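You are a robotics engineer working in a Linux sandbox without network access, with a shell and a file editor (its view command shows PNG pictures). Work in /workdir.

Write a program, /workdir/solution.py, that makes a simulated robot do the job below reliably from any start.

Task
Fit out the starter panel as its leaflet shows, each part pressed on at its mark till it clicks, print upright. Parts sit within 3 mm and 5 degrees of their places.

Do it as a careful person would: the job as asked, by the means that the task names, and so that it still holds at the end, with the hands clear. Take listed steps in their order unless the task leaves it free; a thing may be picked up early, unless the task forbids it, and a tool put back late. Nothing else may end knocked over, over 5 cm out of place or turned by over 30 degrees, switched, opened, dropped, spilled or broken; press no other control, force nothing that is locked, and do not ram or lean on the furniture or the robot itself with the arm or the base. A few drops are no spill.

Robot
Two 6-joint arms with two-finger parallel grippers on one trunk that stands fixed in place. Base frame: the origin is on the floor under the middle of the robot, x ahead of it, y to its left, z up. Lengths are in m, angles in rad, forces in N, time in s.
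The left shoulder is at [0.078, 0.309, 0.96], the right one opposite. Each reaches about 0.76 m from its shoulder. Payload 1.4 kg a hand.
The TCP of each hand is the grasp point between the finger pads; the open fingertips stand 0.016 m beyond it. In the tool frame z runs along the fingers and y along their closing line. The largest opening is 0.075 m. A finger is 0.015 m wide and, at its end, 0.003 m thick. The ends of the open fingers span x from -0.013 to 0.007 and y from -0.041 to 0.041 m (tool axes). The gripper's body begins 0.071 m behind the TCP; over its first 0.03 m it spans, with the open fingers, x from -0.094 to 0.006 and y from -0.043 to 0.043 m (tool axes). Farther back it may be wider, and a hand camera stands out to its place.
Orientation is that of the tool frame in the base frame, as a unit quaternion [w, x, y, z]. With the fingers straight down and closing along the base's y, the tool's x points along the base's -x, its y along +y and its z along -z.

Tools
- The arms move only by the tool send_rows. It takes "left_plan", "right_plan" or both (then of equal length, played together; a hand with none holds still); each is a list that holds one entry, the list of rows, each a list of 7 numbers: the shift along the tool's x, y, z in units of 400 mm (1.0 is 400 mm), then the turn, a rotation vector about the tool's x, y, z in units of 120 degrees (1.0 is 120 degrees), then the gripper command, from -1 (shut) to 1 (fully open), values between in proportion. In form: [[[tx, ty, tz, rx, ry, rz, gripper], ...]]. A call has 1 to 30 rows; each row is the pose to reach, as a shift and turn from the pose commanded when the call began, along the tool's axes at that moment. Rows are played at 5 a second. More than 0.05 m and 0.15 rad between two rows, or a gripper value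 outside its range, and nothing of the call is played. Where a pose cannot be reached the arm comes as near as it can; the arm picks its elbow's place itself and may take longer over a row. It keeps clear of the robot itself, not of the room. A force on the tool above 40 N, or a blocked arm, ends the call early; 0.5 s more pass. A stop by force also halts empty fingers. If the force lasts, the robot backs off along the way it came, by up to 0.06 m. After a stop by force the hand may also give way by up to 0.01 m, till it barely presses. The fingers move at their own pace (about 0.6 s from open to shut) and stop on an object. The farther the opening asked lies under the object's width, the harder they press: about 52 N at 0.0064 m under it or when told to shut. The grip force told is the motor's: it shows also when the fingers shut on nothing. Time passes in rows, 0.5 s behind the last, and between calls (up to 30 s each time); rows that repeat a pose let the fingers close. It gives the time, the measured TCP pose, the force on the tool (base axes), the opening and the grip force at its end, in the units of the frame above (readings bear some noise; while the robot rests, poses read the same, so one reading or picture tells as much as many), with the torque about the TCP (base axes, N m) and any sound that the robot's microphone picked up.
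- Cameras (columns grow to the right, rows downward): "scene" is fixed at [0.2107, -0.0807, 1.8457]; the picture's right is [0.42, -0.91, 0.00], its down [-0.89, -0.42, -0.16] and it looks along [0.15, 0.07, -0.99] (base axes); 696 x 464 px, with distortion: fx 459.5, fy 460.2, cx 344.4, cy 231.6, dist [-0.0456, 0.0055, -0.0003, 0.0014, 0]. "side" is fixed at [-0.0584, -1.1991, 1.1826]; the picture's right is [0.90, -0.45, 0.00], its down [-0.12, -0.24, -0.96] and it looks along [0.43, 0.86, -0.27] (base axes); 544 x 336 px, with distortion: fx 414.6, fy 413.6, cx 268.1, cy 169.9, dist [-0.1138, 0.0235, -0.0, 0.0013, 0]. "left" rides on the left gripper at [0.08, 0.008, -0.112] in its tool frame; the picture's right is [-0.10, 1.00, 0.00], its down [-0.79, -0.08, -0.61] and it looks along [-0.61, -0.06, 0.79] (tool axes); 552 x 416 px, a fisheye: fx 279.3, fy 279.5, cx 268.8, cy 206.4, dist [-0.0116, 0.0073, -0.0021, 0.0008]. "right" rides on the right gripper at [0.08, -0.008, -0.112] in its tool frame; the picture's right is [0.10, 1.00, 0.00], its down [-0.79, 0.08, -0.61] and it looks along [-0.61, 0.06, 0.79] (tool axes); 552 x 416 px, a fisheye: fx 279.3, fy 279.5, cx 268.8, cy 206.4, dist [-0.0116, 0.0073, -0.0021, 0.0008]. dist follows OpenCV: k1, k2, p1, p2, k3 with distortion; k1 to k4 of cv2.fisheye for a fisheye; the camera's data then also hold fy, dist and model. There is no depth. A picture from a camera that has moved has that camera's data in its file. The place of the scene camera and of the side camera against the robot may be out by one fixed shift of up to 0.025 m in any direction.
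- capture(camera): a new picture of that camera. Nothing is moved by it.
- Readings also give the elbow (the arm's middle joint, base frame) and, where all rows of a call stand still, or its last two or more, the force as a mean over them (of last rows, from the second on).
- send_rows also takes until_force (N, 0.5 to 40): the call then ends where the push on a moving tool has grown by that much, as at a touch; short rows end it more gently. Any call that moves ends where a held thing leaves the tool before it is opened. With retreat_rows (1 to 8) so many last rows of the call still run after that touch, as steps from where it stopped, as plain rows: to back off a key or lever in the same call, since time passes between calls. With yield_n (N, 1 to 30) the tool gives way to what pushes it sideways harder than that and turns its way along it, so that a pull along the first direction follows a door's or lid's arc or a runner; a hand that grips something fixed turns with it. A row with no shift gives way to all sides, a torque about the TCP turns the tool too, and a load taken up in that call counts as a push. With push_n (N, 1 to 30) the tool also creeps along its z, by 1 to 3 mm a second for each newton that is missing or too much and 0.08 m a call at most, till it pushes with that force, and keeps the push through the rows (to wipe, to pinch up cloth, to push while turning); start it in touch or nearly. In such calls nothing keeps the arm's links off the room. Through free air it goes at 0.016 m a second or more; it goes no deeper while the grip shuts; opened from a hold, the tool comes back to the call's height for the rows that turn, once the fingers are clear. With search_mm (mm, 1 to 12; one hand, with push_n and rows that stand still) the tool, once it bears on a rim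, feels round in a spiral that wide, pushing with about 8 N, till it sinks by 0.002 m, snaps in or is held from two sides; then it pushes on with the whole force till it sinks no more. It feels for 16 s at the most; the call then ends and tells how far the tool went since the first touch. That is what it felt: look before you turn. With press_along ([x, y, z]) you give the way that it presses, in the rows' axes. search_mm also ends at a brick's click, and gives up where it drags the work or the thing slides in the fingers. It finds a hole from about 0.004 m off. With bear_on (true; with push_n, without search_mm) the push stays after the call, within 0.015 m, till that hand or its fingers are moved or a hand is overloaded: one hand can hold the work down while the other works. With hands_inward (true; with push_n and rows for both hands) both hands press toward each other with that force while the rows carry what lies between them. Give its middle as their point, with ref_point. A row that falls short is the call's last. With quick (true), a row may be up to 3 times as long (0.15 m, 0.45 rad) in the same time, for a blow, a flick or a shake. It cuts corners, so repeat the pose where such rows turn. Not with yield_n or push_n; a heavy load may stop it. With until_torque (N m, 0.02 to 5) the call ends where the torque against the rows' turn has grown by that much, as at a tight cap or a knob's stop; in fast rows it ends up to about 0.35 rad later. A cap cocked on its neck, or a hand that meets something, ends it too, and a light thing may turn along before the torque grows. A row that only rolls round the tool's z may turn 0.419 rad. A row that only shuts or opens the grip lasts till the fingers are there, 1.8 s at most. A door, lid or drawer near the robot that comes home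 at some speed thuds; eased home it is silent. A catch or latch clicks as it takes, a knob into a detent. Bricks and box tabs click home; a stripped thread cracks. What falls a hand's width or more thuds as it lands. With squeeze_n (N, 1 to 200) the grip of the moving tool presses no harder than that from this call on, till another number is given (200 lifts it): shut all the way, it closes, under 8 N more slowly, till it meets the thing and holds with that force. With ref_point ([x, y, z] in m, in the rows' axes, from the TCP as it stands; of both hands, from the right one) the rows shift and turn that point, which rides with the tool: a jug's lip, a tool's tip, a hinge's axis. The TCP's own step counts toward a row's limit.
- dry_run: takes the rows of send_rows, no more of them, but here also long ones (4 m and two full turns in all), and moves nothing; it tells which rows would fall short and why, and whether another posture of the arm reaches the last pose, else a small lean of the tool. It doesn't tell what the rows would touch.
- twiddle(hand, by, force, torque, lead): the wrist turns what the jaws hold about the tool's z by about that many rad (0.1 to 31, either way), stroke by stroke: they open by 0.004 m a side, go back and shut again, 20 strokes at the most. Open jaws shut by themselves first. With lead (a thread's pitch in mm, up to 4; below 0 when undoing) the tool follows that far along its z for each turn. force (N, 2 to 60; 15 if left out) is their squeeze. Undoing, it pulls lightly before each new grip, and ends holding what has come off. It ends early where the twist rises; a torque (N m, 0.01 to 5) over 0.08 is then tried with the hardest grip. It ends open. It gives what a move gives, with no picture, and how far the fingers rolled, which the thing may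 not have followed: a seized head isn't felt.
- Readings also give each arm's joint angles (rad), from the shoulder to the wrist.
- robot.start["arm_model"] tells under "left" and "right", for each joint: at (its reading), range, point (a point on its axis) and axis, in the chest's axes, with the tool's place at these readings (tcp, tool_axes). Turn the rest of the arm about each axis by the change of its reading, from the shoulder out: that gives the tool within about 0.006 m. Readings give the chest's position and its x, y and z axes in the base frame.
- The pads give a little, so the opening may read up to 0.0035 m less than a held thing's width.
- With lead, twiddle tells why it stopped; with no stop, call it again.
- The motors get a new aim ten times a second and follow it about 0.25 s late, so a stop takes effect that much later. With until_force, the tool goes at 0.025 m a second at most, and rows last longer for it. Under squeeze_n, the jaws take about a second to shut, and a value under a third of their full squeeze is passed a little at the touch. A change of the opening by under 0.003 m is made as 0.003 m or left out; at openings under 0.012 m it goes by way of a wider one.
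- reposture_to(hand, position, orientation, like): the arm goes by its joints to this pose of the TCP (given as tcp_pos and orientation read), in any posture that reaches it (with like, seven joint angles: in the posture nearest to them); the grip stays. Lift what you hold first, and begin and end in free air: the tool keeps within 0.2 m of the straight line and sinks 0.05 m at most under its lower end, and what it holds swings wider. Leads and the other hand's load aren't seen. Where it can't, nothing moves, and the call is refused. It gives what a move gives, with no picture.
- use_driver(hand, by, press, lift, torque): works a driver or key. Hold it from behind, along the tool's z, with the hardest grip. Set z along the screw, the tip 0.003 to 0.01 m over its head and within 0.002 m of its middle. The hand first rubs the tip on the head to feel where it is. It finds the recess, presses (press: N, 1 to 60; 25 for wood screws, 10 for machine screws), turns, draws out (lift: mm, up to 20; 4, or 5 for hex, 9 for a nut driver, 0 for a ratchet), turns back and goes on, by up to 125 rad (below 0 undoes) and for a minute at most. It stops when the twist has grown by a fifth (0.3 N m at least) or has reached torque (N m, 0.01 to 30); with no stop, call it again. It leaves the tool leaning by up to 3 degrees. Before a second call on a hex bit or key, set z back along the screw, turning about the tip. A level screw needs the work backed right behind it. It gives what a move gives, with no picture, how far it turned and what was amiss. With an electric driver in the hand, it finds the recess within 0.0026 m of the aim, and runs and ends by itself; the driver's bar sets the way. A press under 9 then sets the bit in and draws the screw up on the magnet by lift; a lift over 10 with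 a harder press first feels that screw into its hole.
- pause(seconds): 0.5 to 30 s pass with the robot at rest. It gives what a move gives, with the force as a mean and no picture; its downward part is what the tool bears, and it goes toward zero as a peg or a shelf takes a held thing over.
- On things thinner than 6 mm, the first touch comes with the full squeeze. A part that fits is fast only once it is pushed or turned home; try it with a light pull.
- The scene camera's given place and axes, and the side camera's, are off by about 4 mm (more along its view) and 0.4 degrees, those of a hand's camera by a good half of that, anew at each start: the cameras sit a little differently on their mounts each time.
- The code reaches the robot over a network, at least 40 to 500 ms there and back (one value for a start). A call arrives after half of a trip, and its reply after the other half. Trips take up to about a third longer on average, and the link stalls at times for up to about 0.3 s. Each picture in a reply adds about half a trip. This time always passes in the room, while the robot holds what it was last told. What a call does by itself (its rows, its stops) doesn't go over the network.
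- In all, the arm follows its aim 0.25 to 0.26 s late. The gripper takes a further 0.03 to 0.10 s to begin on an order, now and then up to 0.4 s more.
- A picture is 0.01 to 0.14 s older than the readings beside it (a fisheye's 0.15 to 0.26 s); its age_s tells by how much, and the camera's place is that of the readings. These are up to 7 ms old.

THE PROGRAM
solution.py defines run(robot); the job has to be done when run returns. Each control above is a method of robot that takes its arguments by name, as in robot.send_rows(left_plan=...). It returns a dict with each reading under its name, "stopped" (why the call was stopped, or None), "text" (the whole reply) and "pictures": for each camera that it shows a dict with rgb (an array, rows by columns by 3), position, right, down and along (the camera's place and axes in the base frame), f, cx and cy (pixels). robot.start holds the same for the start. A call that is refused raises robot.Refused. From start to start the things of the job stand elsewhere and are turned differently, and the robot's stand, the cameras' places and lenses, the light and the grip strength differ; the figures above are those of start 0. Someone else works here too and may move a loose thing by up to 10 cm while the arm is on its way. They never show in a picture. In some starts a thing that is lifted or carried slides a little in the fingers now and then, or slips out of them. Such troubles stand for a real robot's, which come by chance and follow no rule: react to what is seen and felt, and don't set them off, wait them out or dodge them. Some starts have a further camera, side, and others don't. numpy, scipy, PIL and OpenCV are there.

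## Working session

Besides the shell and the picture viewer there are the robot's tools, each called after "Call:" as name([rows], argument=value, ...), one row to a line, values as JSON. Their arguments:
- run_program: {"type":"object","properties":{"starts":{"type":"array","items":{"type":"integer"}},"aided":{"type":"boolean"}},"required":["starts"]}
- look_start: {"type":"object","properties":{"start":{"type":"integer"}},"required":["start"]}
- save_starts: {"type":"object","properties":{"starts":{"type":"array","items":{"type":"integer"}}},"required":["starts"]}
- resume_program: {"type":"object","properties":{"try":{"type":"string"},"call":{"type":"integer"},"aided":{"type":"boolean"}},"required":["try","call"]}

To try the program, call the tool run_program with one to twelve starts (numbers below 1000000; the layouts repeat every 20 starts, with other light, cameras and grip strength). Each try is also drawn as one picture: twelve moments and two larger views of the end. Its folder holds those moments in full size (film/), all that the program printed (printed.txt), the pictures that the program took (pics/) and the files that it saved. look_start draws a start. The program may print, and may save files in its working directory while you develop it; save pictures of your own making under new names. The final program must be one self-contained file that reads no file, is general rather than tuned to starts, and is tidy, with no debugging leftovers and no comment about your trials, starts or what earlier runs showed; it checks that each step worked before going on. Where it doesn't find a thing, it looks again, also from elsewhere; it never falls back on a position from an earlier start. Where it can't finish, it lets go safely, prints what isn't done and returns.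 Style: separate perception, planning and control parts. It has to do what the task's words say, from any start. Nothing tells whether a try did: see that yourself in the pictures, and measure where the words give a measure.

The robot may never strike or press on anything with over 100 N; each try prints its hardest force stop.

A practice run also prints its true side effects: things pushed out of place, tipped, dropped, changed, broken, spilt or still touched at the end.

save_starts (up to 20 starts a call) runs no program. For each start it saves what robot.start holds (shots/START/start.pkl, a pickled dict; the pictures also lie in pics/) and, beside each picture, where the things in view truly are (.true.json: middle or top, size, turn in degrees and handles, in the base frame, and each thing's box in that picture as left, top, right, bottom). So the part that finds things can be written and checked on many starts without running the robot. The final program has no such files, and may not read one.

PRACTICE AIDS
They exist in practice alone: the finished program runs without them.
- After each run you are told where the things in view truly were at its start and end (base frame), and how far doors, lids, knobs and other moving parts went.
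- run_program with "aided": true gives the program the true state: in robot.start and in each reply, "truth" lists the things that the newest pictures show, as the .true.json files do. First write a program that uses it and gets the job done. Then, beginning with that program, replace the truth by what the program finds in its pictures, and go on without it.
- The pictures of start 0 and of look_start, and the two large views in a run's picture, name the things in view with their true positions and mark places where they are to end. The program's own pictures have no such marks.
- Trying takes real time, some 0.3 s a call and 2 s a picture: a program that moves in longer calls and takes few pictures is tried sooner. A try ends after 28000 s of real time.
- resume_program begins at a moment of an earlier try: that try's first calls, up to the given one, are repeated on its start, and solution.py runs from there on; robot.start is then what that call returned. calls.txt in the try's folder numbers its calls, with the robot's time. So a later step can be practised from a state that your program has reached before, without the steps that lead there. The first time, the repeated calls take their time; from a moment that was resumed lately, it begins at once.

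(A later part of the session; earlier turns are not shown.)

```bash
cd /workdir; cat src/l_skills.py
```

```text
# =============================================================================
# Control: looking, picking, setting down and pressing on
# =============================================================================

DITHERS = np.array([(0, 0, 0), (0, 0.7, 0), (0, -0.7, 0), (0.8, 0, 0)]) * MM


class Workcell:
    """Both arms and the scene.  One arm works at a time, while the other is parked."""

    def __init__(self, robot):
        self.robot, self.scene = robot, Scene()
        self.arms = {hand: Arm(robot, hand) for hand in HANDS}
        self.arm = self.arms["left"]
        self.load = self.hold = None
        self.suspects = []

    @property
    def foot(self):
        """The held part's origin in the tool frame."""
        return inverse(self.hold.grasp)[:3, 3]

    @property
    def calibrations(self):
        return {hand: arm.calibration for hand, arm in self.arms.items()}

    def planner(self):
        """A planner for the part in the hand."""
        return Planner(self.calibrations, self.scene.obstacles(self.load), self.load, self.hold)

    # ---- getting about

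    def space(self, arm, wary=False):
        """What an arm has to keep clear of; `wary` adds all places where an unseen part may be."""
        return Space(arm.calibration, self.scene.obstacles(self.load) + [UNSURVEYED] * wary)

    def use(self, hand):
        if self.arm is not self.arms[hand]:
            self.park()
            self.arm = self.arms[hand]
            self.arm.aim = None
        return self.arm

    def park(self):
        if np.abs(self.arm.q - PARKED).max() > 0.1:
            self.travel(PARKED)

    def travel(self, q, wary=False):
        arm = self.arm
        load = Body(self.load.shape, inverse(self.hold.grasp)) if self.load else None
        way = self.space(arm, wary).route(arm.q, q, max(arm.gap, arm.opening), load)
        if way is None:
            raise Setback(f"the {arm.hand} arm has no free way")
        arm.correction = pose()
        arm.follow(way, 0.7 if load else 1.0)

    def back_off(self):
        tool = self.arm.tool
        self.arm.follow([self.arm.joints(shift(HOVER * way_out(tool)) @ tool)], 0.35)

    # ---- looking

    def look(self, free=True):
        """A picture from the working hand, placed in the world; `free` tells that the hand touches nothing."""
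        arm, calibration = self.arm, self.arm.calibration
        arm.correction = pose()
        view = View(self.robot.capture(camera=arm.hand)["pictures"][arm.hand], arm.tool @ calibration.mount)
        view.block_hand(arm.tool, arm.gap)
        self.place_load()
        note(before=view.T)
        fit = self.scene.register(view, (2 if free else 6) * calibration.doubt(arm.q))
        if fit and free:
            calibration.learn(arm.q, arm.drift, view.T, fit.information)
        arm.correction = view.T @ inverse(calibration.mount) @ inverse(arm.tool)
        self.place_load()
        note(look=(self, view))
        return view

    def place_load(self):
        if self.load:
            self.load.T = self.arm.tool @ inverse(self.hold.grasp)

    def allow_shift(self, distance):
        for calibration in self.calibrations.values():
            calibration.loosen(distance)

    def look_at(self, point, distance, merit):
        """Look at a point from the viewpoint that a function of the readings and lines of sight rates best."""
        for extra in (0, 0.04, 0.08):
            q, sights = self.space(self.arm, True).viewpoints(np.array(point), distance + extra)
            if len(q):
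                self.arm.opening = FULL_GAP
                self.travel(q[merit(q, sights).argmax()], True)
                return [self.look()]
        return []

    def find_panel(self):
        """Park both arms and place the panel roughly, by the fixed camera."""
        mounts = {hand: inverse(arm.told) @ camera_pose(self.robot.start["pictures"][hand]) for hand, arm in self.arms.items()}
        for hand in HANDS:
            self.use(hand).follow([PARKED])
        picture = self.robot.capture(camera="scene")["pictures"]["scene"]
        base = inverse(pose(about(Z, -90), (0.45, 0, 0.74)))
        for search in ((0.25, np.arange(-0.1, 0.11, 0.05), range(-30, 31, 5), 12 * MM),
                       (0.03, np.arange(-0.04, 0.041, 0.01), range(-3, 4))):
            base = inverse(search_panel(View(picture, base @ camera_pose(picture)), *search)[1]) @ base
        for hand, arm in self.arms.items():
            arm.calibration = Calibration(arm.kinematics, base, mounts[hand])

    def calibrate(self, hand):
        """Look at the panel in postures as unlike each other as may be."""
        arm, postures, views = self.use(hand), [], []

        def merit(q, sights):
            novelty = [np.linalg.norm((q - other) * (1, 1, 1, 1, 1, 0.6), axis=1) for other in postures]
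            return -4 * sights[:, 2] + (np.min(novelty, 0) if postures else -0.3 * np.abs(q[:, 5]))

        for x, y, distance in ((0, 0, 0.36), (0.03, 0, 0.33)) + ((0.05, -0.03, 0.3),) * 3 + ((0.1, 0, 0.3),):
            views += self.look_at((arm.kinematics.sign * x, y, 0), distance, merit)
            postures.append(arm.q)
        return views

    def scan(self, hand, spots, distance=0.29):
        """Look down on each of these spots."""
        arm = self.use(hand)

        def merit(q, sights):
            return -6 * sights[:, 2] - 0.3 * np.abs(q - arm.q).max(1) - 0.5 * np.abs(arm.calibration.tool(q)[:, 0, 0])

        return [view for x, y in spots for view in self.look_at((x, y, 0), distance, merit)]

    def scan_side(self, hand):
        spots = [(0.18, 0.16), (0.19, 0.02), (0.19, -0.13), (0.29, -0.07), (0.29, 0.08), (0.38, 0.14), (0.39, 0), (0.38, -0.14)]
        return self.scan(hand, np.array(spots) * (self.arms[hand].kinematics.sign, 1))

    def start_up(self):
        """Find the panel, learn the arms' errors, and find the parts and the leaflet."""
        self.find_panel()
        views = []
        for hand, calibration in self.calibrations.items():
            own = self.calibrate(hand) + self.scan_side(hand)
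            calibration.fingertips = find_fingertips(own, calibration.mount)
            calibration.solve()
            views += own
        self.scene.revise(views, WHOLE_TABLE)
        self.scene.leaflet = find_leaflet(views)

    def search(self, point):
        """Look anew at the surroundings of a point, and at the whole table if a part stays missing."""
        note("  SEARCH", point * 1000, [k.name for k in self.scene.missing])
        ring = np.array([(0, 0), (0.06, 0.06), (0.06, -0.06), (-0.06, -0.06), (-0.06, 0.06)])
        hand = self.arm.hand if abs(point[0]) < 0.08 else HANDS[int(point[0] > 0)]
        views = self.scan(hand, point[:2] + ring, 0.27)
        self.scene.revise(views, point[:2] + np.outer(SIDES, (0.18, 0.18)), True)
        if self.scene.missing:
            views += self.scan(hand, 1.3 * ring + (0, -0.03)) + self.scan_side(hand) + self.scan_side(HANDS[hand == HANDS[0]])
            self.scene.revise(views, WHOLE_TABLE, True)

    def watch_load(self, free=True, fresh=False):
        """Look how the part lies in the hand, and where that is."""
        if self.arm.gap < 3 * MM:
            raise Setback(f"the {self.load.kind.name} is no longer in the hand")
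        view = self.look(free)
        if not self.scene.track_load(view, self.arm.tool, self.load, fresh) and free:
            raise Setback(f"the {self.load.kind.name} doesn't show in the hand as it was taken")
        self.hold = self.hold._replace(grasp=inverse(self.load.T) @ self.arm.tool)
        note(held_T=self.load.T)
        return view

    def miss(self, T):
        """By what twist, about its own origin and in the world's axes, the held part misses a pose."""
        return to_twist(shift(-T[:3, 3]) @ self.load.T @ pose(T[:3, :3].T))

    # ---- handling

    def pick(self, part, hold):
        arm = self.use(hold.hand)
        planned, up = part.T, way_out(part.T @ hold.reach)
        arm.opening = hold.opening
        self.travel(arm.calibration.joints(shift(HOVER * up) @ part.T @ hold.reach))
        for height in (14 * MM, 0):
            view = self.look()
            if not self.scene.confirm([view], part) or np.any(np.array(apart(planned, part.T)) > (8 * MM, 10)):
                raise Setback(f"the {part.kind.name} isn't where it was")
            strays = [other for other in self.scene.strays(view, part.middle) if other not in self.suspects] if height else []
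            if strays:
                self.suspects += strays
                raise Setback(f"the {strays[0].kind.name} near the {part.kind.name} isn't where it was")
            arm.steer(shift(height * up) @ part.T @ hold.reach, 1.5 * MM + 0.1 * height)
        slide = to_twist(inverse(part.T @ hold.reach @ shift(PAD)) @ arm.tool @ shift(PAD)) * (1, 0, 1, 0, 1, 0)
        arm.grip(0)
        note("   gap %.1f of %.1f" % (arm.gap * 1000, hold.width * 1000))
        if abs(arm.gap - hold.width) > 4 * MM:
            arm.grip(hold.opening)
            self.back_off()
            raise Setback(f"the fingers didn't shut on the {part.kind.name} as they should")
        self.load, self.hold = part, hold._replace(grasp=hold.grasp @ shift(PAD) @ from_twist(slide) @ shift(-PAD))
        arm.burden, arm.clicked = part.kind.weight, False
        self.back_off()
        self.watch_load(fresh=True)

    def bring(self, T, tolerance, weights=PLAIN_WEIGHTS, rounds=1):
        """Steer the held part to a nearby pose, and look whether it is there."""
        for _ in range(rounds):
            self.arm.steer(T @ self.hold.grasp, 0.8 * tolerance, self.foot, weights)
            self.watch_load()
            note("   at", self.miss(T) * 1000, "%.1f" % (np.linalg.norm(weights @ self.miss(T)) * 1000))
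            if np.linalg.norm(weights @ self.miss(T)) < tolerance:
                break

    def let_go(self):
        self.arm.burden = 0.0
        self.arm.grip(self.arm.gap + JAW_ROOM)
        self.load.seated, self.load, self.hold = self.arm.clicked, None, None
        self.back_off()

    def set_down(self, T):
        arm, part = self.arm, self.load
        self.travel(arm.calibration.joints(shift(HOVER * Z) @ T @ self.hold.grasp))
        with contextlib.suppress(Setback):
            self.bring(shift(7 * MM * Z) @ T, 3 * MM, rounds=2)
        arm.lower(self.foot, part.corners[:, 2].min() - BOARD_Z)
        arm.press(self.foot, -3 * Z)
        self.place_load()
        self.let_go()
        if not self.scene.confirm([self.look()], part):
            raise Setback(f"the {part.kind.name} didn't stay as it was set down")

    def enter(self, goal, rim, leeway):
        """Line the held part up just over the rim of its seat, and lower it in."""
        jacobian, size = self.arm.jacobian(self.foot), self.load.shape.size
        slant = 2.5 * MM * jacobian[:3, 1] / jacobian[2, 1]
        slant[0] = max(slant[0], 0.2 * MM - leeway)
        weights = sliding_weights(jacobian, 0.25, (0.02, 0.04, max(0.025, size[0] / 2)))
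        self.bring(shift(rim * Z + slant) @ goal, 0.75 * MM, weights, rounds=3)
        self.arm.lower(self.foot, self.miss(goal)[2] - rim + 3.5 * MM)

    def press_home(self, goal, rim, snug):
        """Press harder and harder, and steer the part back over its seat meanwhile, till it clicks or strays.
        `snug` leans it on its neighbour."""
        for force in np.linspace(5, HARDEST_PRESS, 6):
            if self.arm.clicked:
                return
            self.watch_load(False)
            miss = self.miss(goal)[:3]
            note("   F%.0f" % force, self.miss(goal) * 1000)
            if np.abs(miss[:2]).max() > (4 if force < 18 else 2) * MM:
                return
            lean = -1.5 * snug * X
            if miss[2] > rim - 1.3 * MM and abs(miss[1]) > 0.7 * MM:
                lean = lean - 3 * np.sign(miss[1]) * Y
            self.arm.press(self.foot, lean - force * Z, -miss[:2] if abs(miss[0]) > 0.8 * MM else None)

    def press_on(self, step, seat):
        arm, part = self.arm, self.load
        self.travel(arm.calibration.joints(shift(10 * MM * X + HOVER * Z) @ seat @ self.hold.grasp))
        view = self.watch_load()
        for base in self.scene.parts:
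            if step.base and base.kind is step.base.kind:
                self.scene.confirm([view], base, 0.3)
        goal, leeway = plan_seat(self.scene, step, seat)
        note("   goal", to_twist(inverse(seat) @ goal) * 1000, "leeway %.1f" % (leeway * 1000), goal=(goal, step.rim))
        for dither in DITHERS:
            self.bring(shift(4 * MM * X + (step.rim + 8 * MM) * Z) @ goal, 3 * MM)
            self.enter(shift(dither) @ goal, step.rim, leeway)
            self.press_home(shift(dither) @ goal, step.rim, leeway < 0.9 * MM and variant())
            if arm.clicked:
                break
        else:
            raise Setback(f"the {part.kind.name} didn't click")
        note("   click at", arm.torques @ np.linalg.pinv(arm.jacobian(self.foot)[:3]))
        part.T = goal
        self.let_go()
        if not part.seated:
            raise Setback(f"the {part.kind.name} came off again")
        self.scene.confirm([self.look()], part)
        note("   SEATED", part.kind.name, to_twist(shift(-seat[:3, 3]) @ part.T @ pose(seat[:3, :3].T)) * 1000)

    def carry_out(self, move, step):
        """Pick a part up and take it where it goes best as it really lies in the hand."""
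        self.allow_shift(0.7 * MM)
        self.pick(move.part, move.hold)
        due = move.part.kind is step.kind and move.part.print_known
        move = self.planner().towards(step.seat) if due else self.planner().aside()
        note("   then", move.pressing, "%.1f" % move.cost, move.destination[:3, 3] * 1000, "z", (move.destination @ self.hold.grasp)[:3, 2])
        if np.isinf(move.cost):
            raise Setback(f"the {move.part.kind.name} lies badly in the hand")
        if move.pressing:
            self.press_on(step, move.destination)
        else:
            self.set_down(move.destination)

    def free_hand(self):
        """Let go of a part that has clicked, set any other down, or note that the hand has lost it."""
        if not self.load:
            return
        if self.arm.clicked:
            self.let_go()
        elif self.arm.gap < 3 * MM:
            self.scene.parts.remove(self.load)
            self.load, self.hold, self.arm.burden = None, None, 0.0
        else:
            self.back_off()
            with contextlib.suppress(Setback):
                self.watch_load(fresh=True)
            self.set_down(self.planner().aside().destination)


# =============================================================================
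# The job
# =============================================================================

def do_step(cell, step, attempts=12):
    """Fit one part of the leaflet; tells whether it is on."""
    scene, before = cell.scene, len(cell.scene.fitted)
    spared, doubtful = [], None
    for _ in range(attempts):
        move = None
        try:
            cell.free_hand()
            if len(scene.fitted) > before:
                break
            if doubtful is not None or not any(part.kind is step.kind for part in scene.loose):
                cell.search(np.zeros(3) if doubtful is None else doubtful)
                doubtful = None
            if not any(part.kind is step.kind for part in scene.loose):
                break
            move = plan_step(cell.calibrations, scene, step, spared)
            if move is None:
                break
            note(move=(step, move))
            spared.append(move.part)
            cell.carry_out(move, step)
        except Setback as setback:
            print(f"Fitting the {step.kind.name}: {setback}.")
            note("  SETBACK", setback, setback=1)
            cell.allow_shift(3 * MM)
            if not cell.load:
                doubtful = move.part.middle if move else doubtful
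            elif cell.arm.gap < 3 * MM:
                doubtful = cell.arm.tool[:3, 3]
    return len(scene.fitted) > before


def run(robot):
    cell = Workcell(robot)
    cell.start_up()
    for step in STEPS:
        if not do_step(cell, step):
            break
    cell.park()
```

```bash
cd /workdir; cat src/k_arm.py
```

```text
# =============================================================================
# Control: one arm, steered by its joints
# =============================================================================

class Setback(Exception):
    """A step went wrong in a way that a fresh look and another attempt may mend."""


class Lag:
    """How far ahead of the soft, sticky joints their aims have to be; learnt from moves through free air.

    The unknowns, six of each: the joints' friction, their droop, and an offset of the commanded pose."""

    FRICTION = np.array([3.5, 5.5, 7, 9.5, 10.5, 11]) * 0.001
    SIGMA = np.r_[0.3 * FRICTION, [0.003] * 6, [0.7 * MM] * 3, [0.002] * 3]
    FRICTION_BY_LOAD = np.array([0.1, 0.125, 0.1, 0.08, 0.11, 0.1])
    DROOP_BY_WEIGHT = np.array([0, 0.03, 0, 0, 0.06, 0])

    def __init__(self, kinematics):
        self.kinematics = kinematics
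        self.values, self.covariance = np.r_[self.FRICTION, np.zeros(12)], np.diag(self.SIGMA ** 2)

    def _slopes(self, q, direction):
        return np.c_[np.diag(direction), np.eye(6), np.linalg.pinv(self.kinematics.jacobian(q, PAD))]

    def lead(self, q, direction, torques):
        """For joints to move in these directions (0: to rest easy) while they put these torques on a load."""
        weight = self.kinematics.weight_torques(q)
        effort = torques - self.DROOP_BY_WEIGHT * weight + direction * self.FRICTION_BY_LOAD * np.abs(weight - torques)
        return self._slopes(q, direction) @ self.values + effort / JOINT_STIFFNESS

    def learn(self, q, direction, surprise):
        slopes, surprise = self._slopes(q, direction)[direction != 0], surprise[direction != 0]
        noise = (slopes[:, 12:] * self.SIGMA[12:] ** 2) @ slopes[:, 12:].T + 0.0015 ** 2 * np.eye(len(slopes))
        self.covariance += np.diag((0.07 * self.SIGMA) ** 2)
        spread = slopes @ self.covariance @ slopes.T
        misfit = surprise @ np.linalg.solve(spread + noise, surprise)
        gain = self.covariance @ slopes.T @ np.linalg.inv(spread + noise * max(misfit / 12, 1) ** 2)
        self.values += gain @ surprise
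        self.covariance -= gain @ slopes @ self.covariance


class Arm:
    """Sends rows that make the joints follow given angles."""

    REST = np.zeros(6)

    def __init__(self, robot, hand):
        self.robot, self.hand = robot, hand
        self.kinematics = Kinematics(hand)
        self.lag, self.calibration, self.correction = Lag(self.kinematics), None, pose()
        self.q, self.drift, self.torques = np.zeros((3, 6))
        self.aim, self.opening, self.burden, self.clicked = None, FULL_GAP, 0.0, False
        self.read(robot.start)

    def read(self, reply):
        """Take in a reply.  The joints read in coarse steps; the places of the tool and the elbow refine them."""
        w, *xyz = reply[self.hand + "_orientation"]
        self.told = pose(Rotation.from_quat([*xyz, w]).as_matrix(), reply[self.hand + "_tcp_pos"])
        q = self.kinematics.refine(np.delete(reply[self.hand + "_joint angles"], 2), self.told[:3, 3], reply[self.hand + "_elbow"])
        self.drift = np.clip(self.drift + (q - self.q) / 0.002, -1, 1)
        self.q, self.gap = q, reply[self.hand + "_finger_gap"]
        for sound in re.findall("snap|click|pop", str(reply.get("heard"))):
            self.clicked = sound != "pop"

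    @property
    def tool(self):
        """The tool's pose in the world, as corrected by the last picture."""
        return self.correction @ self.calibration.tool(self.q, self.drift, self.torques)

    @property
    def centred(self):
        """The readings with each joint in the middle of its play."""
        return self.q - self._play(self.q, self.drift)

    def joints(self, tool):
        return self.calibration.joints(inverse(self.correction) @ tool)

    def jacobian(self, point):
        return self.calibration.jacobian(self.q, point)

    def _play(self, q, direction):
        return self.calibration.true_angles(q) - self.calibration.true_angles(q, direction) if self.calibration else 0

    def _aim(self, q, direction):
        lifting = self.burden * self.kinematics.jacobian(q, PAD)[2]
        return q + self._play(q, direction) + self.lag.lead(q, direction, self.torques + lifting)

    def _resume(self):
        """Command the pose that the arm has, so that rows count from a known pose again."""
        self.aim, T = self.q, self.kinematics.forward(self.q)
        x, y, z, w = Rotation.from_matrix(T[:3, :3]).as_quat().tolist()
        with contextlib.suppress(self.robot.Refused):
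            self.read(self.robot.reposture_to(hand=self.hand, position=T[:3, 3].tolist(), orientation=[w, x, y, z],
                                              like=np.insert(self.q, 2, 0).tolist()))

    def _send(self, aims, pace=1.0):
        """Lead the joints' aims through these angles, at that share of the top speed."""
        if self.aim is None:
            self._resume()
        steps, last = [], self.aim
        for aim in np.clip(aims, JOINT_LOW + 0.003, JOINT_HIGH - 0.003):
            poses = self.kinematics.forward(np.linspace(last, aim, 9))
            moves = np.linalg.inv(poses[:-1]) @ poses[1:]
            size = max(np.linalg.norm(moves[:, :3, 3], axis=1).max() / 0.046,
                       np.linalg.norm(rotvec(moves[:, :3, :3]), axis=1).max() / 0.135)
            steps += list(np.linspace(last, aim, int(8 * size / pace) + 2)[1:])
            last = aim
        for first in range(0, len(steps), 20):
            chunk = steps[first:first + 20]
            moves = inverse(self.kinematics.forward(self.aim)) @ self.kinematics.forward(chunk)
            rows = np.c_[moves[:, :3, 3] / 0.4, rotvec(moves[:, :3, :3]) / np.radians(120),
                         np.full(len(chunk), np.clip(2 * self.opening / FULL_GAP - 1, -1, 1))]
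            try:
                reply = self.robot.send_rows(**{self.hand + "_plan": [rows.tolist()]})
            except self.robot.Refused as refusal:
                raise Setback(f"the {self.hand} arm refused a move: {refusal}") from None
            self.read(reply)
            self.aim = chunk[-1]
            if reply["stopped"] or any("out of reach" in key for key in reply):
                self.aim, self.torques = None, self.REST
                raise Setback(f"the {self.hand} arm fell short: {reply['stopped'] or 'out of reach'}")

    def follow(self, waypoints, pace=1.0):
        """Move through free air along these readings."""
        self.torques = self.REST
        aims, last = [], self.centred
        for q in waypoints:
            travel = q - last
            direction = np.clip(travel / 0.004, -1, 1)
            under_way = last + travel * min(0.03 / (np.abs(travel).max() + 1e-9), 0.3)
            aims += [self._aim(under_way, direction), self._aim(q, direction)]
            last = q
        self._send(aims + aims[-1:] * 2, pace)
        note(follow=(self.hand, last - travel, last, self.aim, self.q))
        note("f%.1f" % (apart(self.kinematics.forward(last), self.kinematics.forward(self.centred))[0] * 1000), end=" ")
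        if np.abs(travel).max() > 0.2:
            self.lag.learn(last, direction * (np.abs(travel) > 0.015), last - self.centred)

    def _step(self, step, urge=0.0, pace=1.0):
        """Move some joints a little, with an extra urge against sticking, while the others rest."""
        before = self.centred
        self._send([self._aim(before + step + urge * np.sign(step), np.sign(step))] * 2, pace)
        note(nudge=(self.hand, before, before + step, self.aim, self.centred))
        return (self.centred - before) * np.sign(step) < 0.4 * np.abs(step)

    def steer(self, tool, tolerance, point=PAD, weights=PLAIN_WEIGHTS):
        """Go slowly to a nearby pose, till a point of the tool frame misses its place by a weighted twist this small."""
        q, urge = self.joints(tool), np.zeros(6)
        if self.torques.any() or np.linalg.norm(PLAIN_WEIGHTS @ self.jacobian(point) @ (q - self.centred)) > 6 * MM:
            self.follow([q], 0.35)
        for _ in range(6):
            jacobian = weights @ self.jacobian(point)
            error = jacobian @ (q - self.centred)
            step = plan_nudge(jacobian, error)
            note("%.1f" % (np.linalg.norm(error) * 1000), end=" ")
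            if np.linalg.norm(error) < tolerance or not step.any() or urge.max() > 0.007:
                break
            urge += 0.0025 * self._step(step, urge)
        if np.linalg.norm(jacobian @ (q - self.centred)) > 5 * MM:
            raise Setback(f"something is in the way of the {self.hand} hand")

    def lower(self, point, height):
        """Lower a point of the tool frame by the shoulder alone, so that its way there is certain."""
        step = SHOULDER * max(height / -self.jacobian(point)[2, 1], LEAST_STEPS[1])
        if self._step(step).any():
            self._step(step, 0.005)

    def press(self, point, force, sideways=None):
        """Bear on what a point of the tool frame rests on with this force (world axes), and meanwhile shift
        that point sideways.  The shoulder takes up the arm's give."""
        jacobian = self.jacobian(point)
        before = self.calibration.true_angles(self.q, self.drift, self.torques)
        self.torques = force @ jacobian[:3]
        give = jacobian @ (self.calibration.true_angles(self.q, self.drift, self.torques) - before)
        step = SHOULDER * (max(give[2], 0) / -jacobian[2, 1] + 0.002)
        if sideways is not None:
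            weights = sliding_weights(jacobian, 0, (0.02, 0.02, 0.02))
            step += plan_nudge(weights @ jacobian * (1, 0, 0, 1, 1, 0), np.r_[sideways, 0, 0, 0, 0] - weights @ give)
        self._step(step, pace=0.3)

    def relax(self):
        self.torques = self.REST
        self._step(self.REST, pace=0.3)

    def grip(self, opening):
        if self.torques.any():
            self.relax()
        self.opening = opening
        self._send([self._aim(self.centred, self.REST)] * 5)
```

```bash
cd /workdir; cat src/a_geometry.py src/b_shapes.py src/c_kit.py
```

```text
import collections
import contextlib
import copy
import functools
import itertools
import re

import cv2
import numpy as np
from scipy.spatial.transform import Rotation

MM = 0.001
HANDS = ("left", "right")
X, Y, Z = np.eye(3)


# =============================================================================
# Geometry.  Poses are 4 x 4 matrices; a twist is (shift, rotation vector).
# =============================================================================

def turn(vector):
    return cv2.Rodrigues(np.asarray(vector, float))[0]


def about(axis, degrees):
    return turn(np.asarray(axis) * np.radians(degrees))


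def rotvec(R):
    return Rotation.from_matrix(R).as_rotvec()


def pose(R=np.eye(3), p=(0, 0, 0)):
    T = np.eye(4)
    T[:3, :3], T[:3, 3] = R, p
    return T


def shift(p):
    return pose(p=p)


def inverse(T):
    return pose(T[:3, :3].T, -T[:3, :3].T @ T[:3, 3])


def apply(T, points):
    return np.asarray(points) @ T[:3, :3].T + T[:3, 3]


def from_twist(twist):
    return pose(turn(twist[3:]), twist[:3])


def to_twist(T):
    return np.r_[T[:3, 3], rotvec(T[:3, :3])]


def apart(A, B):
    """Distance (m) and angle (degrees) between two poses."""
    twist = to_twist(inverse(A) @ B)
    return np.linalg.norm(twist[:3]), np.degrees(np.linalg.norm(twist[3:]))


def unit(v):
    return v / (np.linalg.norm(v, axis=-1, keepdims=True) + 1e-12)


# =============================================================================
# Models.  Things are unions of coloured boxes, given in millimetres.
# =============================================================================

PAINTS = {
    "wood": (162, 119, 72), "table": (122, 116, 97), "steel": (185, 172, 153), "duct": (135, 127, 113),
    "white": (200, 182, 152), "light": (180, 164, 139), "grey": (150, 138, 120), "slate": (85, 77, 65),
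    "black": (58, 52, 44), "ink": (40, 36, 31), "navy": (55, 80, 105), "blue": (58, 78, 120),
    "green": (72, 126, 65), "orange": (184, 92, 25), "red": (150, 55, 40), "yellow": (195, 165, 59),
    "slot": (12, 11, 10), "paper": (215, 196, 168), "unknown": (110, 105, 100),
}
PAINT = {name: index for index, name in enumerate(PAINTS)}
PAINT_RGB = np.array(list(PAINTS.values()), float)
CORNER_SIGNS = np.array(list(itertools.product((0, 1), repeat=3)))


def box(paint, x, y, z):
    """A box from three spans; a single number is a width centred on zero."""
    spans = [(-s / 2, s / 2) if np.isscalar(s) else sorted(s) for s in (x, y, z)]
    return PAINT[paint], np.array(spans, float).T * MM


def around(middle, width):
    return middle - width / 2, middle + width / 2


class Shape:
    """Solid boxes, flush patches of other paint on them, and thin printed lines."""

    def __init__(self, solids, patches=(), lines=(), spacing=3 * MM):
        boxes = list(solids) + list(patches)
        self.solids = len(solids)
        self.paint = np.array([b[0] for b in boxes])
        proud = 2e-7 * np.arange(len(boxes))[:, None]
        self.lo = np.array([b[1][0] for b in boxes]) - proud
        self.hi = np.array([b[1][1] for b in boxes]) + proud
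        self.low, self.high = self.lo.min(0), self.hi.max(0)
        self.middle, self.size = (self.low + self.high) / 2, self.high - self.low
        self.radius = np.linalg.norm(self.size) / 2
        self.corners = np.vstack([np.where(CORNER_SIGNS, hi, lo)
                                  for lo, hi in zip(self.lo[:self.solids], self.hi[:self.solids])])
        self._sample_edges(lines, spacing)

    def paint_at(self, points):
        """The paint at each point, -1 in the air."""
        found = np.full(len(points), -1)
        for paint, lo, hi in zip(self.paint, self.lo, self.hi):
            found[((points > lo) & (points < hi)).all(1)] = paint
        return found

    def _sample_edges(self, lines, spacing):
        points, axes = [], []
        for (lo, hi), axis in itertools.product(zip(self.lo, self.hi), range(3)):
            count = int(round((hi[axis] - lo[axis]) / spacing))
            for signs in CORNER_SIGNS[CORNER_SIGNS[:, axis] == 0]:
                along = np.tile(np.where(signs, hi, lo), (count, 1))
                along[:, axis] += (np.arange(count) + 0.5) / max(count, 1) * (hi[axis] - lo[axis])
                points.append(along)
                axes += [axis] * count
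        points, axes = np.vstack(points), np.array(axes)
        u, v = (0.1 * MM * np.eye(3)[(axes + k) % 3] for k in (1, 2))
        a, b, c, d = (self.paint_at(points + offset) for offset in (u + v, u - v, -u - v, v - u))
        exposed = np.min([a, b, c, d], 0) < 0
        seam = ((a == b) & (c == d)) | ((a == d) & (b == c))
        keep = np.flatnonzero(exposed & ~seam & (np.max([a, b, c, d], 0) != PAINT["unknown"]))
        keep = keep[np.sort(np.unique((points[keep] / (0.3 * MM)).round(), axis=0, return_index=True)[1])]
        points, tangents = [points[keep]], [np.eye(3)[axes[keep]]]
        for start, end in np.reshape(lines, (-1, 2, 3)) * MM:
            count = int(round(np.linalg.norm(end - start) / spacing))
            points.append(start + (np.arange(count)[:, None] + 0.5) / count * (end - start))
            tangents.append(np.tile(unit(end - start), (count, 1)))
        self.edge_points, self.edge_tangents = np.vstack(points), np.vstack(tangents)
        self.edge_printed = np.arange(len(self.edge_points)) >= len(keep)

    def cast(self, origin, rays, solids_only=False):
        """First hit of each ray: its distance in ray lengths (inf for none) and the box."""
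        count = self.solids if solids_only else len(self.lo)
        origin = np.broadcast_to(origin, rays.shape).astype(np.float32)
        slope = (1 / np.where(rays == 0, 1e-12, rays)).astype(np.float32)
        lo, hi = self.lo[:count].astype(np.float32), self.hi[:count].astype(np.float32)
        enter, leave = np.float32(0), np.float32(np.inf)
        for k in range(3):
            a = (lo[:, k, None] - origin[:, k]) * slope[:, k]
            b = (hi[:, k, None] - origin[:, k]) * slope[:, k]
            enter, leave = np.maximum(enter, np.minimum(a, b)), np.minimum(leave, np.maximum(a, b))
        enter[enter >= leave] = np.inf
        return enter.min(0), enter.argmin(0)

    def distance(self, points):
        """Signed distance of points (any leading dimensions) from the solid."""
        nearest = np.inf
        x, y, z = np.moveaxis(points, -1, 0)
        for lo, hi in zip(self.lo[:self.solids], self.hi[:self.solids]):
            a, b, c = (np.abs(v - (p + q) / 2) - (q - p) / 2 for v, p, q in zip((x, y, z), lo, hi))
            outside = np.sqrt(np.maximum(a, 0) ** 2 + np.maximum(b, 0) ** 2 + np.maximum(c, 0) ** 2)
            nearest = np.minimum(nearest, outside + np.minimum(np.maximum(np.maximum(a, b), c), 0))
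        return nearest


class Body:
    """A shape at a pose in the world."""

    def __init__(self, shape, T):
        self.shape, self.T = shape, T

    @property
    def middle(self):
        return apply(self.T, self.shape.middle)

    @property
    def corners(self):
        return apply(self.T, self.shape.corners)

    def distance(self, points):
        return self.shape.distance(apply(inverse(self.T), points))


def cast(bodies, origin, rays, solids_only=False):
    """First hit of unit rays from one origin: distance, paint and index of the body (-1 for none)."""
    depth = np.full(len(rays), np.inf)
    paint, owner = np.full((2, len(rays)), -1)
    for index, body in enumerate(bodies):
        to_middle = body.middle - origin
        near = np.flatnonzero(to_middle @ to_middle - (rays @ to_middle) ** 2 < body.shape.radius ** 2)
        if len(near):
            hit, which = body.shape.cast(apply(inverse(body.T), origin), rays[near] @ body.T[:3, :3], solids_only)
            first = hit < depth[near]
            near = near[first]
            depth[near], paint[near], owner[near] = hit[first], body.shape.paint[which[first]], index
    return depth, paint, owner


# =============================================================================
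# The kit.  The world frame is the panel's: the origin in the middle of the plate's
# face, x to the right along the rails, y towards the leaflet, z up.  A part's frame
# is the same when it sits upright, with the origin under its middle.
# =============================================================================

RAIL_Y, RAIL_SEAT, FIXED_STOP = 72, 0.4, (-94.4, -84.8)
BOARD_Z, TABLE_Z = -7.8 * MM, -16.8 * MM
SIDES = (-1, 1)


class Kind:
    """A kind of part; a symmetric one has no print and is the same when turned half round about its z."""

    def __init__(self, name, solids, patches=(), words=()):
        self.name, self.shape, self.symmetric = name, Shape(solids, patches), not words
        self.printed = Shape(solids, list(patches) + list(words))
        self.weight = 12500 * sum(np.diff(bounds, axis=0).prod() for _, bounds in solids)


class Part(Body):
    """One part; `facing` sums up the evidence that its pose has the print the right way round."""

    def __init__(self, kind, T):
        super().__init__(kind.shape, T)
        self.kind, self.facing, self.seated = kind, 0.0, False

    @property
    def print_known(self):
        return self.kind.symmetric or self.facing > 2


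def rail_body(paint, width, length, height):
    """A housing on two feet that straddle the rail."""
    return [box(paint, width, length, (6.5, height))] + [
        box(paint, width, (side * 18, side * length / 2), (0, 6.5)) for side in SIDES]


def wire_holes(places, length, height, size):
    return [box("ink", around(x, size), (side * length / 2, side * (length / 2 - 1)), around(height, size))
            for x in places for side in SIDES]


def breaker(name, poles, toggle):
    width = 17.65 * len(poles)
    return Kind(name,
                rail_body("white", width, 80, 46) + [
                    box("white", width, 44.6, (46, 67.2)), box(toggle, width - 5.3, (-14.9, -7.3), (67.2, 73.8))],
                wire_holes(poles, 80, 34.5, 7.5) + [box("black", around(x, 10), (-17, 0.9), (66, 67.2)) for x in poles],
                [box("grey", 13, (12.5, 16), (66, 67.2))])


def terminal(paint, label):
    return Kind(paint + " terminal", rail_body(paint, 11.8, 49.8, 35.8) + [box(paint, 11.8, 17.8, (35.8, 42.1))],
                [box(label, 9.6, 12.6, (41, 42.1))])


WIDE_BREAKER = breaker("wide breaker", (-17.7, 0, 17.7), "red")
NARROW_BREAKER = breaker("narrow breaker", (0,), "black")
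TIMER = Kind("timer",
             rail_body("navy", 21.8, 80, 45.8) + [
                 box("navy", 21.8, 44.6, (45.8, 66.9)), box("white", 13.5, around(7.5, 13), (66.9, 70.2))],
             wire_holes((-5, 5), 80, 36, 6), [box("grey", 17, (-14.5, -10), (66, 66.9))])
CONTACTOR = Kind("contactor",
                 rail_body("black", 44.8, 76, 29.9) + [
                     box("light", 44.8, 76, (29.9, 53.9)), box("light", 44.8, 45.9, (53.9, 74)),
                     box("blue", 24, 17.5, (74, 78.8))],
                 wire_holes((-16.6, -5.5, 5.5, 16.6), 76, 43, 6),
                 [box("slate", around(x, 7), (16, 20.3), (73, 74)) for x in (-15.4, -5.1, 5.1, 15.4)]
                 + [box("slate", x, (-18.8, -14.3), (73, 74)) for x in ((-16, 4), (6, 9), (11.3, 15.8))])
OVERLOAD = Kind("overload relay",
                rail_body("slate", 44.8, 72, 47.7) + [
                    box("light", 44.8, 42, (47.7, 70)), box("blue", around(-11, 12), around(3, 12), (70, 72.8)),
                    box("red", around(6.7, 7), around(7.6, 7), (70, 72.8)),
                    box("blue", around(15.4, 7), around(7.6, 7), (70, 72.8))],
                words=[box("slate", 33, (-14.5, -10.5), (69, 70))])
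SOCKET = Kind("relay socket", rail_body("black", 26.9, 58, 19.8) + [box("black", 26.9, 32, (19.8, 29.9))],
              [box("slot", around(side * 6.5, 2.6), 21, (29, 29.9)) for side in SIDES])
CONTACT_BLOCK = Kind("contact block", [box("black", 43.9, 46, (0, 23.8)), box("black", 43.9, 19.8, (23.8, 32.3))],
                     [box("white", 35, 12.7, (31, 32.3))])
RELAY = Kind("orange relay", [box("orange", 20.4, 26.6, (9.9, 41)), box("black", 20.4, 26.6, (6.2, 9.9))] + [
    box("unknown", around(side * 6.2, 1), 20, (0, 6.2)) for side in SIDES])
GREY_TERMINAL, BLUE_TERMINAL = terminal("grey", "white"), terminal("blue", "white")
GREEN_TERMINAL = terminal("green", "yellow")
END_STOP = Kind("end stop", rail_body("black", 9.5, 47.8, 32.4))
COVER = Kind("duct cover", [box("duct", 190, 29.6, (8.4, 10))] + [
    box("duct", 190, (side * 12.8, side * 14.8), (0, 8.4)) for side in SIDES])


# A step of the leaflet: the part's kind and place, the height over that place at which it meets the rim of
# what it goes on, and the earlier step whose part that is, if any.
Step = collections.namedtuple("Step", "kind seat rim base")


def rail_steps(y, *places):
    return [Step(kind, shift(np.array([x, y, RAIL_SEAT]) * MM), 6.9 * MM, None) for kind, x in places]


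def step_on(base_kind, kind, height, rim):
    base = next(step for step in STEPS if step.kind is base_kind)
    return Step(kind, base.seat @ shift(height * MM * Z), rim * MM, base)


STEPS = rail_steps(RAIL_Y, (WIDE_BREAKER, -57.8), (NARROW_BREAKER, -22.0), (NARROW_BREAKER, -3.8), (TIMER, 16.7),
                   (SOCKET, 41.8), (END_STOP, 60.7))
STEPS += rail_steps(-RAIL_Y, (CONTACTOR, -61.8), (OVERLOAD, -16.2), (GREY_TERMINAL, 12.9), (GREY_TERMINAL, 25.5),
                    (GREY_TERMINAL, 38.1), (BLUE_TERMINAL, 50.7), (GREEN_TERMINAL, 63.3), (END_STOP, 74.6))
STEPS += [step_on(CONTACTOR, CONTACT_BLOCK, 74, 4.8), step_on(SOCKET, RELAY, 23.8, 6.1),
          Step(COVER, shift(21.6 * MM * Z), 8.4 * MM, None)]

MARKS = {1: (-84.1, -31.1, -13.0, 5.3, 28.0, 55.6, 65.6), -1: (-84.0, -38.9, 6.7, 19.4, 31.9, 44.5, 57.2, 69.6, 79.7)}


def panel_shape():
    """The plate with its printed marks, two rails with their fixed stops, and the toothed duct."""
    solids = [box("steel", 219, 251.2, (-3, 0)), box("slate", 190, 24.6, (0, 1.5))]
    patches, lines = [], []
    for side in SIDES:
        y, marks = side * RAIL_Y, MARKS[side]
        solids += [box("steel", 200, around(y, 26.4), (0, 0.9)), box("black", FIXED_STOP, around(y, 47.5), (1, 33.2)),
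                   box("slate", 190, (side * 11, side * 12.3), (0, 6.5)),
                   box("unknown", 190, (side * 11, side * 12.3), (6.5, 30))]
        patches += [box("ink", around(-62.1 + 25 * k, 13.7), around(y, 5), (0.5, 0.9)) for k in range(6)]
        for edge in SIDES:
            solids += [box("steel", 200, (y + edge * 12.4, y + edge * 13.2), (0, 6.3)),
                       box("steel", 200, (y + edge * 12.4, y + edge * 17.3), (6.3, 7.3))]
            lines += [((marks[0], y + edge * 41.7, 0), (marks[-1], y + edge * 41.7, 0))]
            lines += [((x, y + edge * 20, 0), (x, y + edge * 40, 0)) for x in marks]
    return Shape(solids, patches, lines, spacing=5 * MM)


PANEL = Body(panel_shape(), pose())
BOARD = Body(Shape([box("wood", 740, (-195, 135), (-16.8, -7.8))], spacing=12 * MM), pose())
TABLE = Body(Shape([box("table", 3000, 3000, (-60, -16.8))], spacing=1), pose())
LEAFLET = Shape([box("paper", 420, (0, 2), (0, 297)), box("unknown", 330, (2, 110), (0, 200))], spacing=12 * MM)
HALF_TURN = pose(about(Z, 180))
ATTITUDES = [np.eye(3)] + [about(axis, angle) for axis in (Y, X) for angle in (90, -90)] + [about(X, 180)]
```

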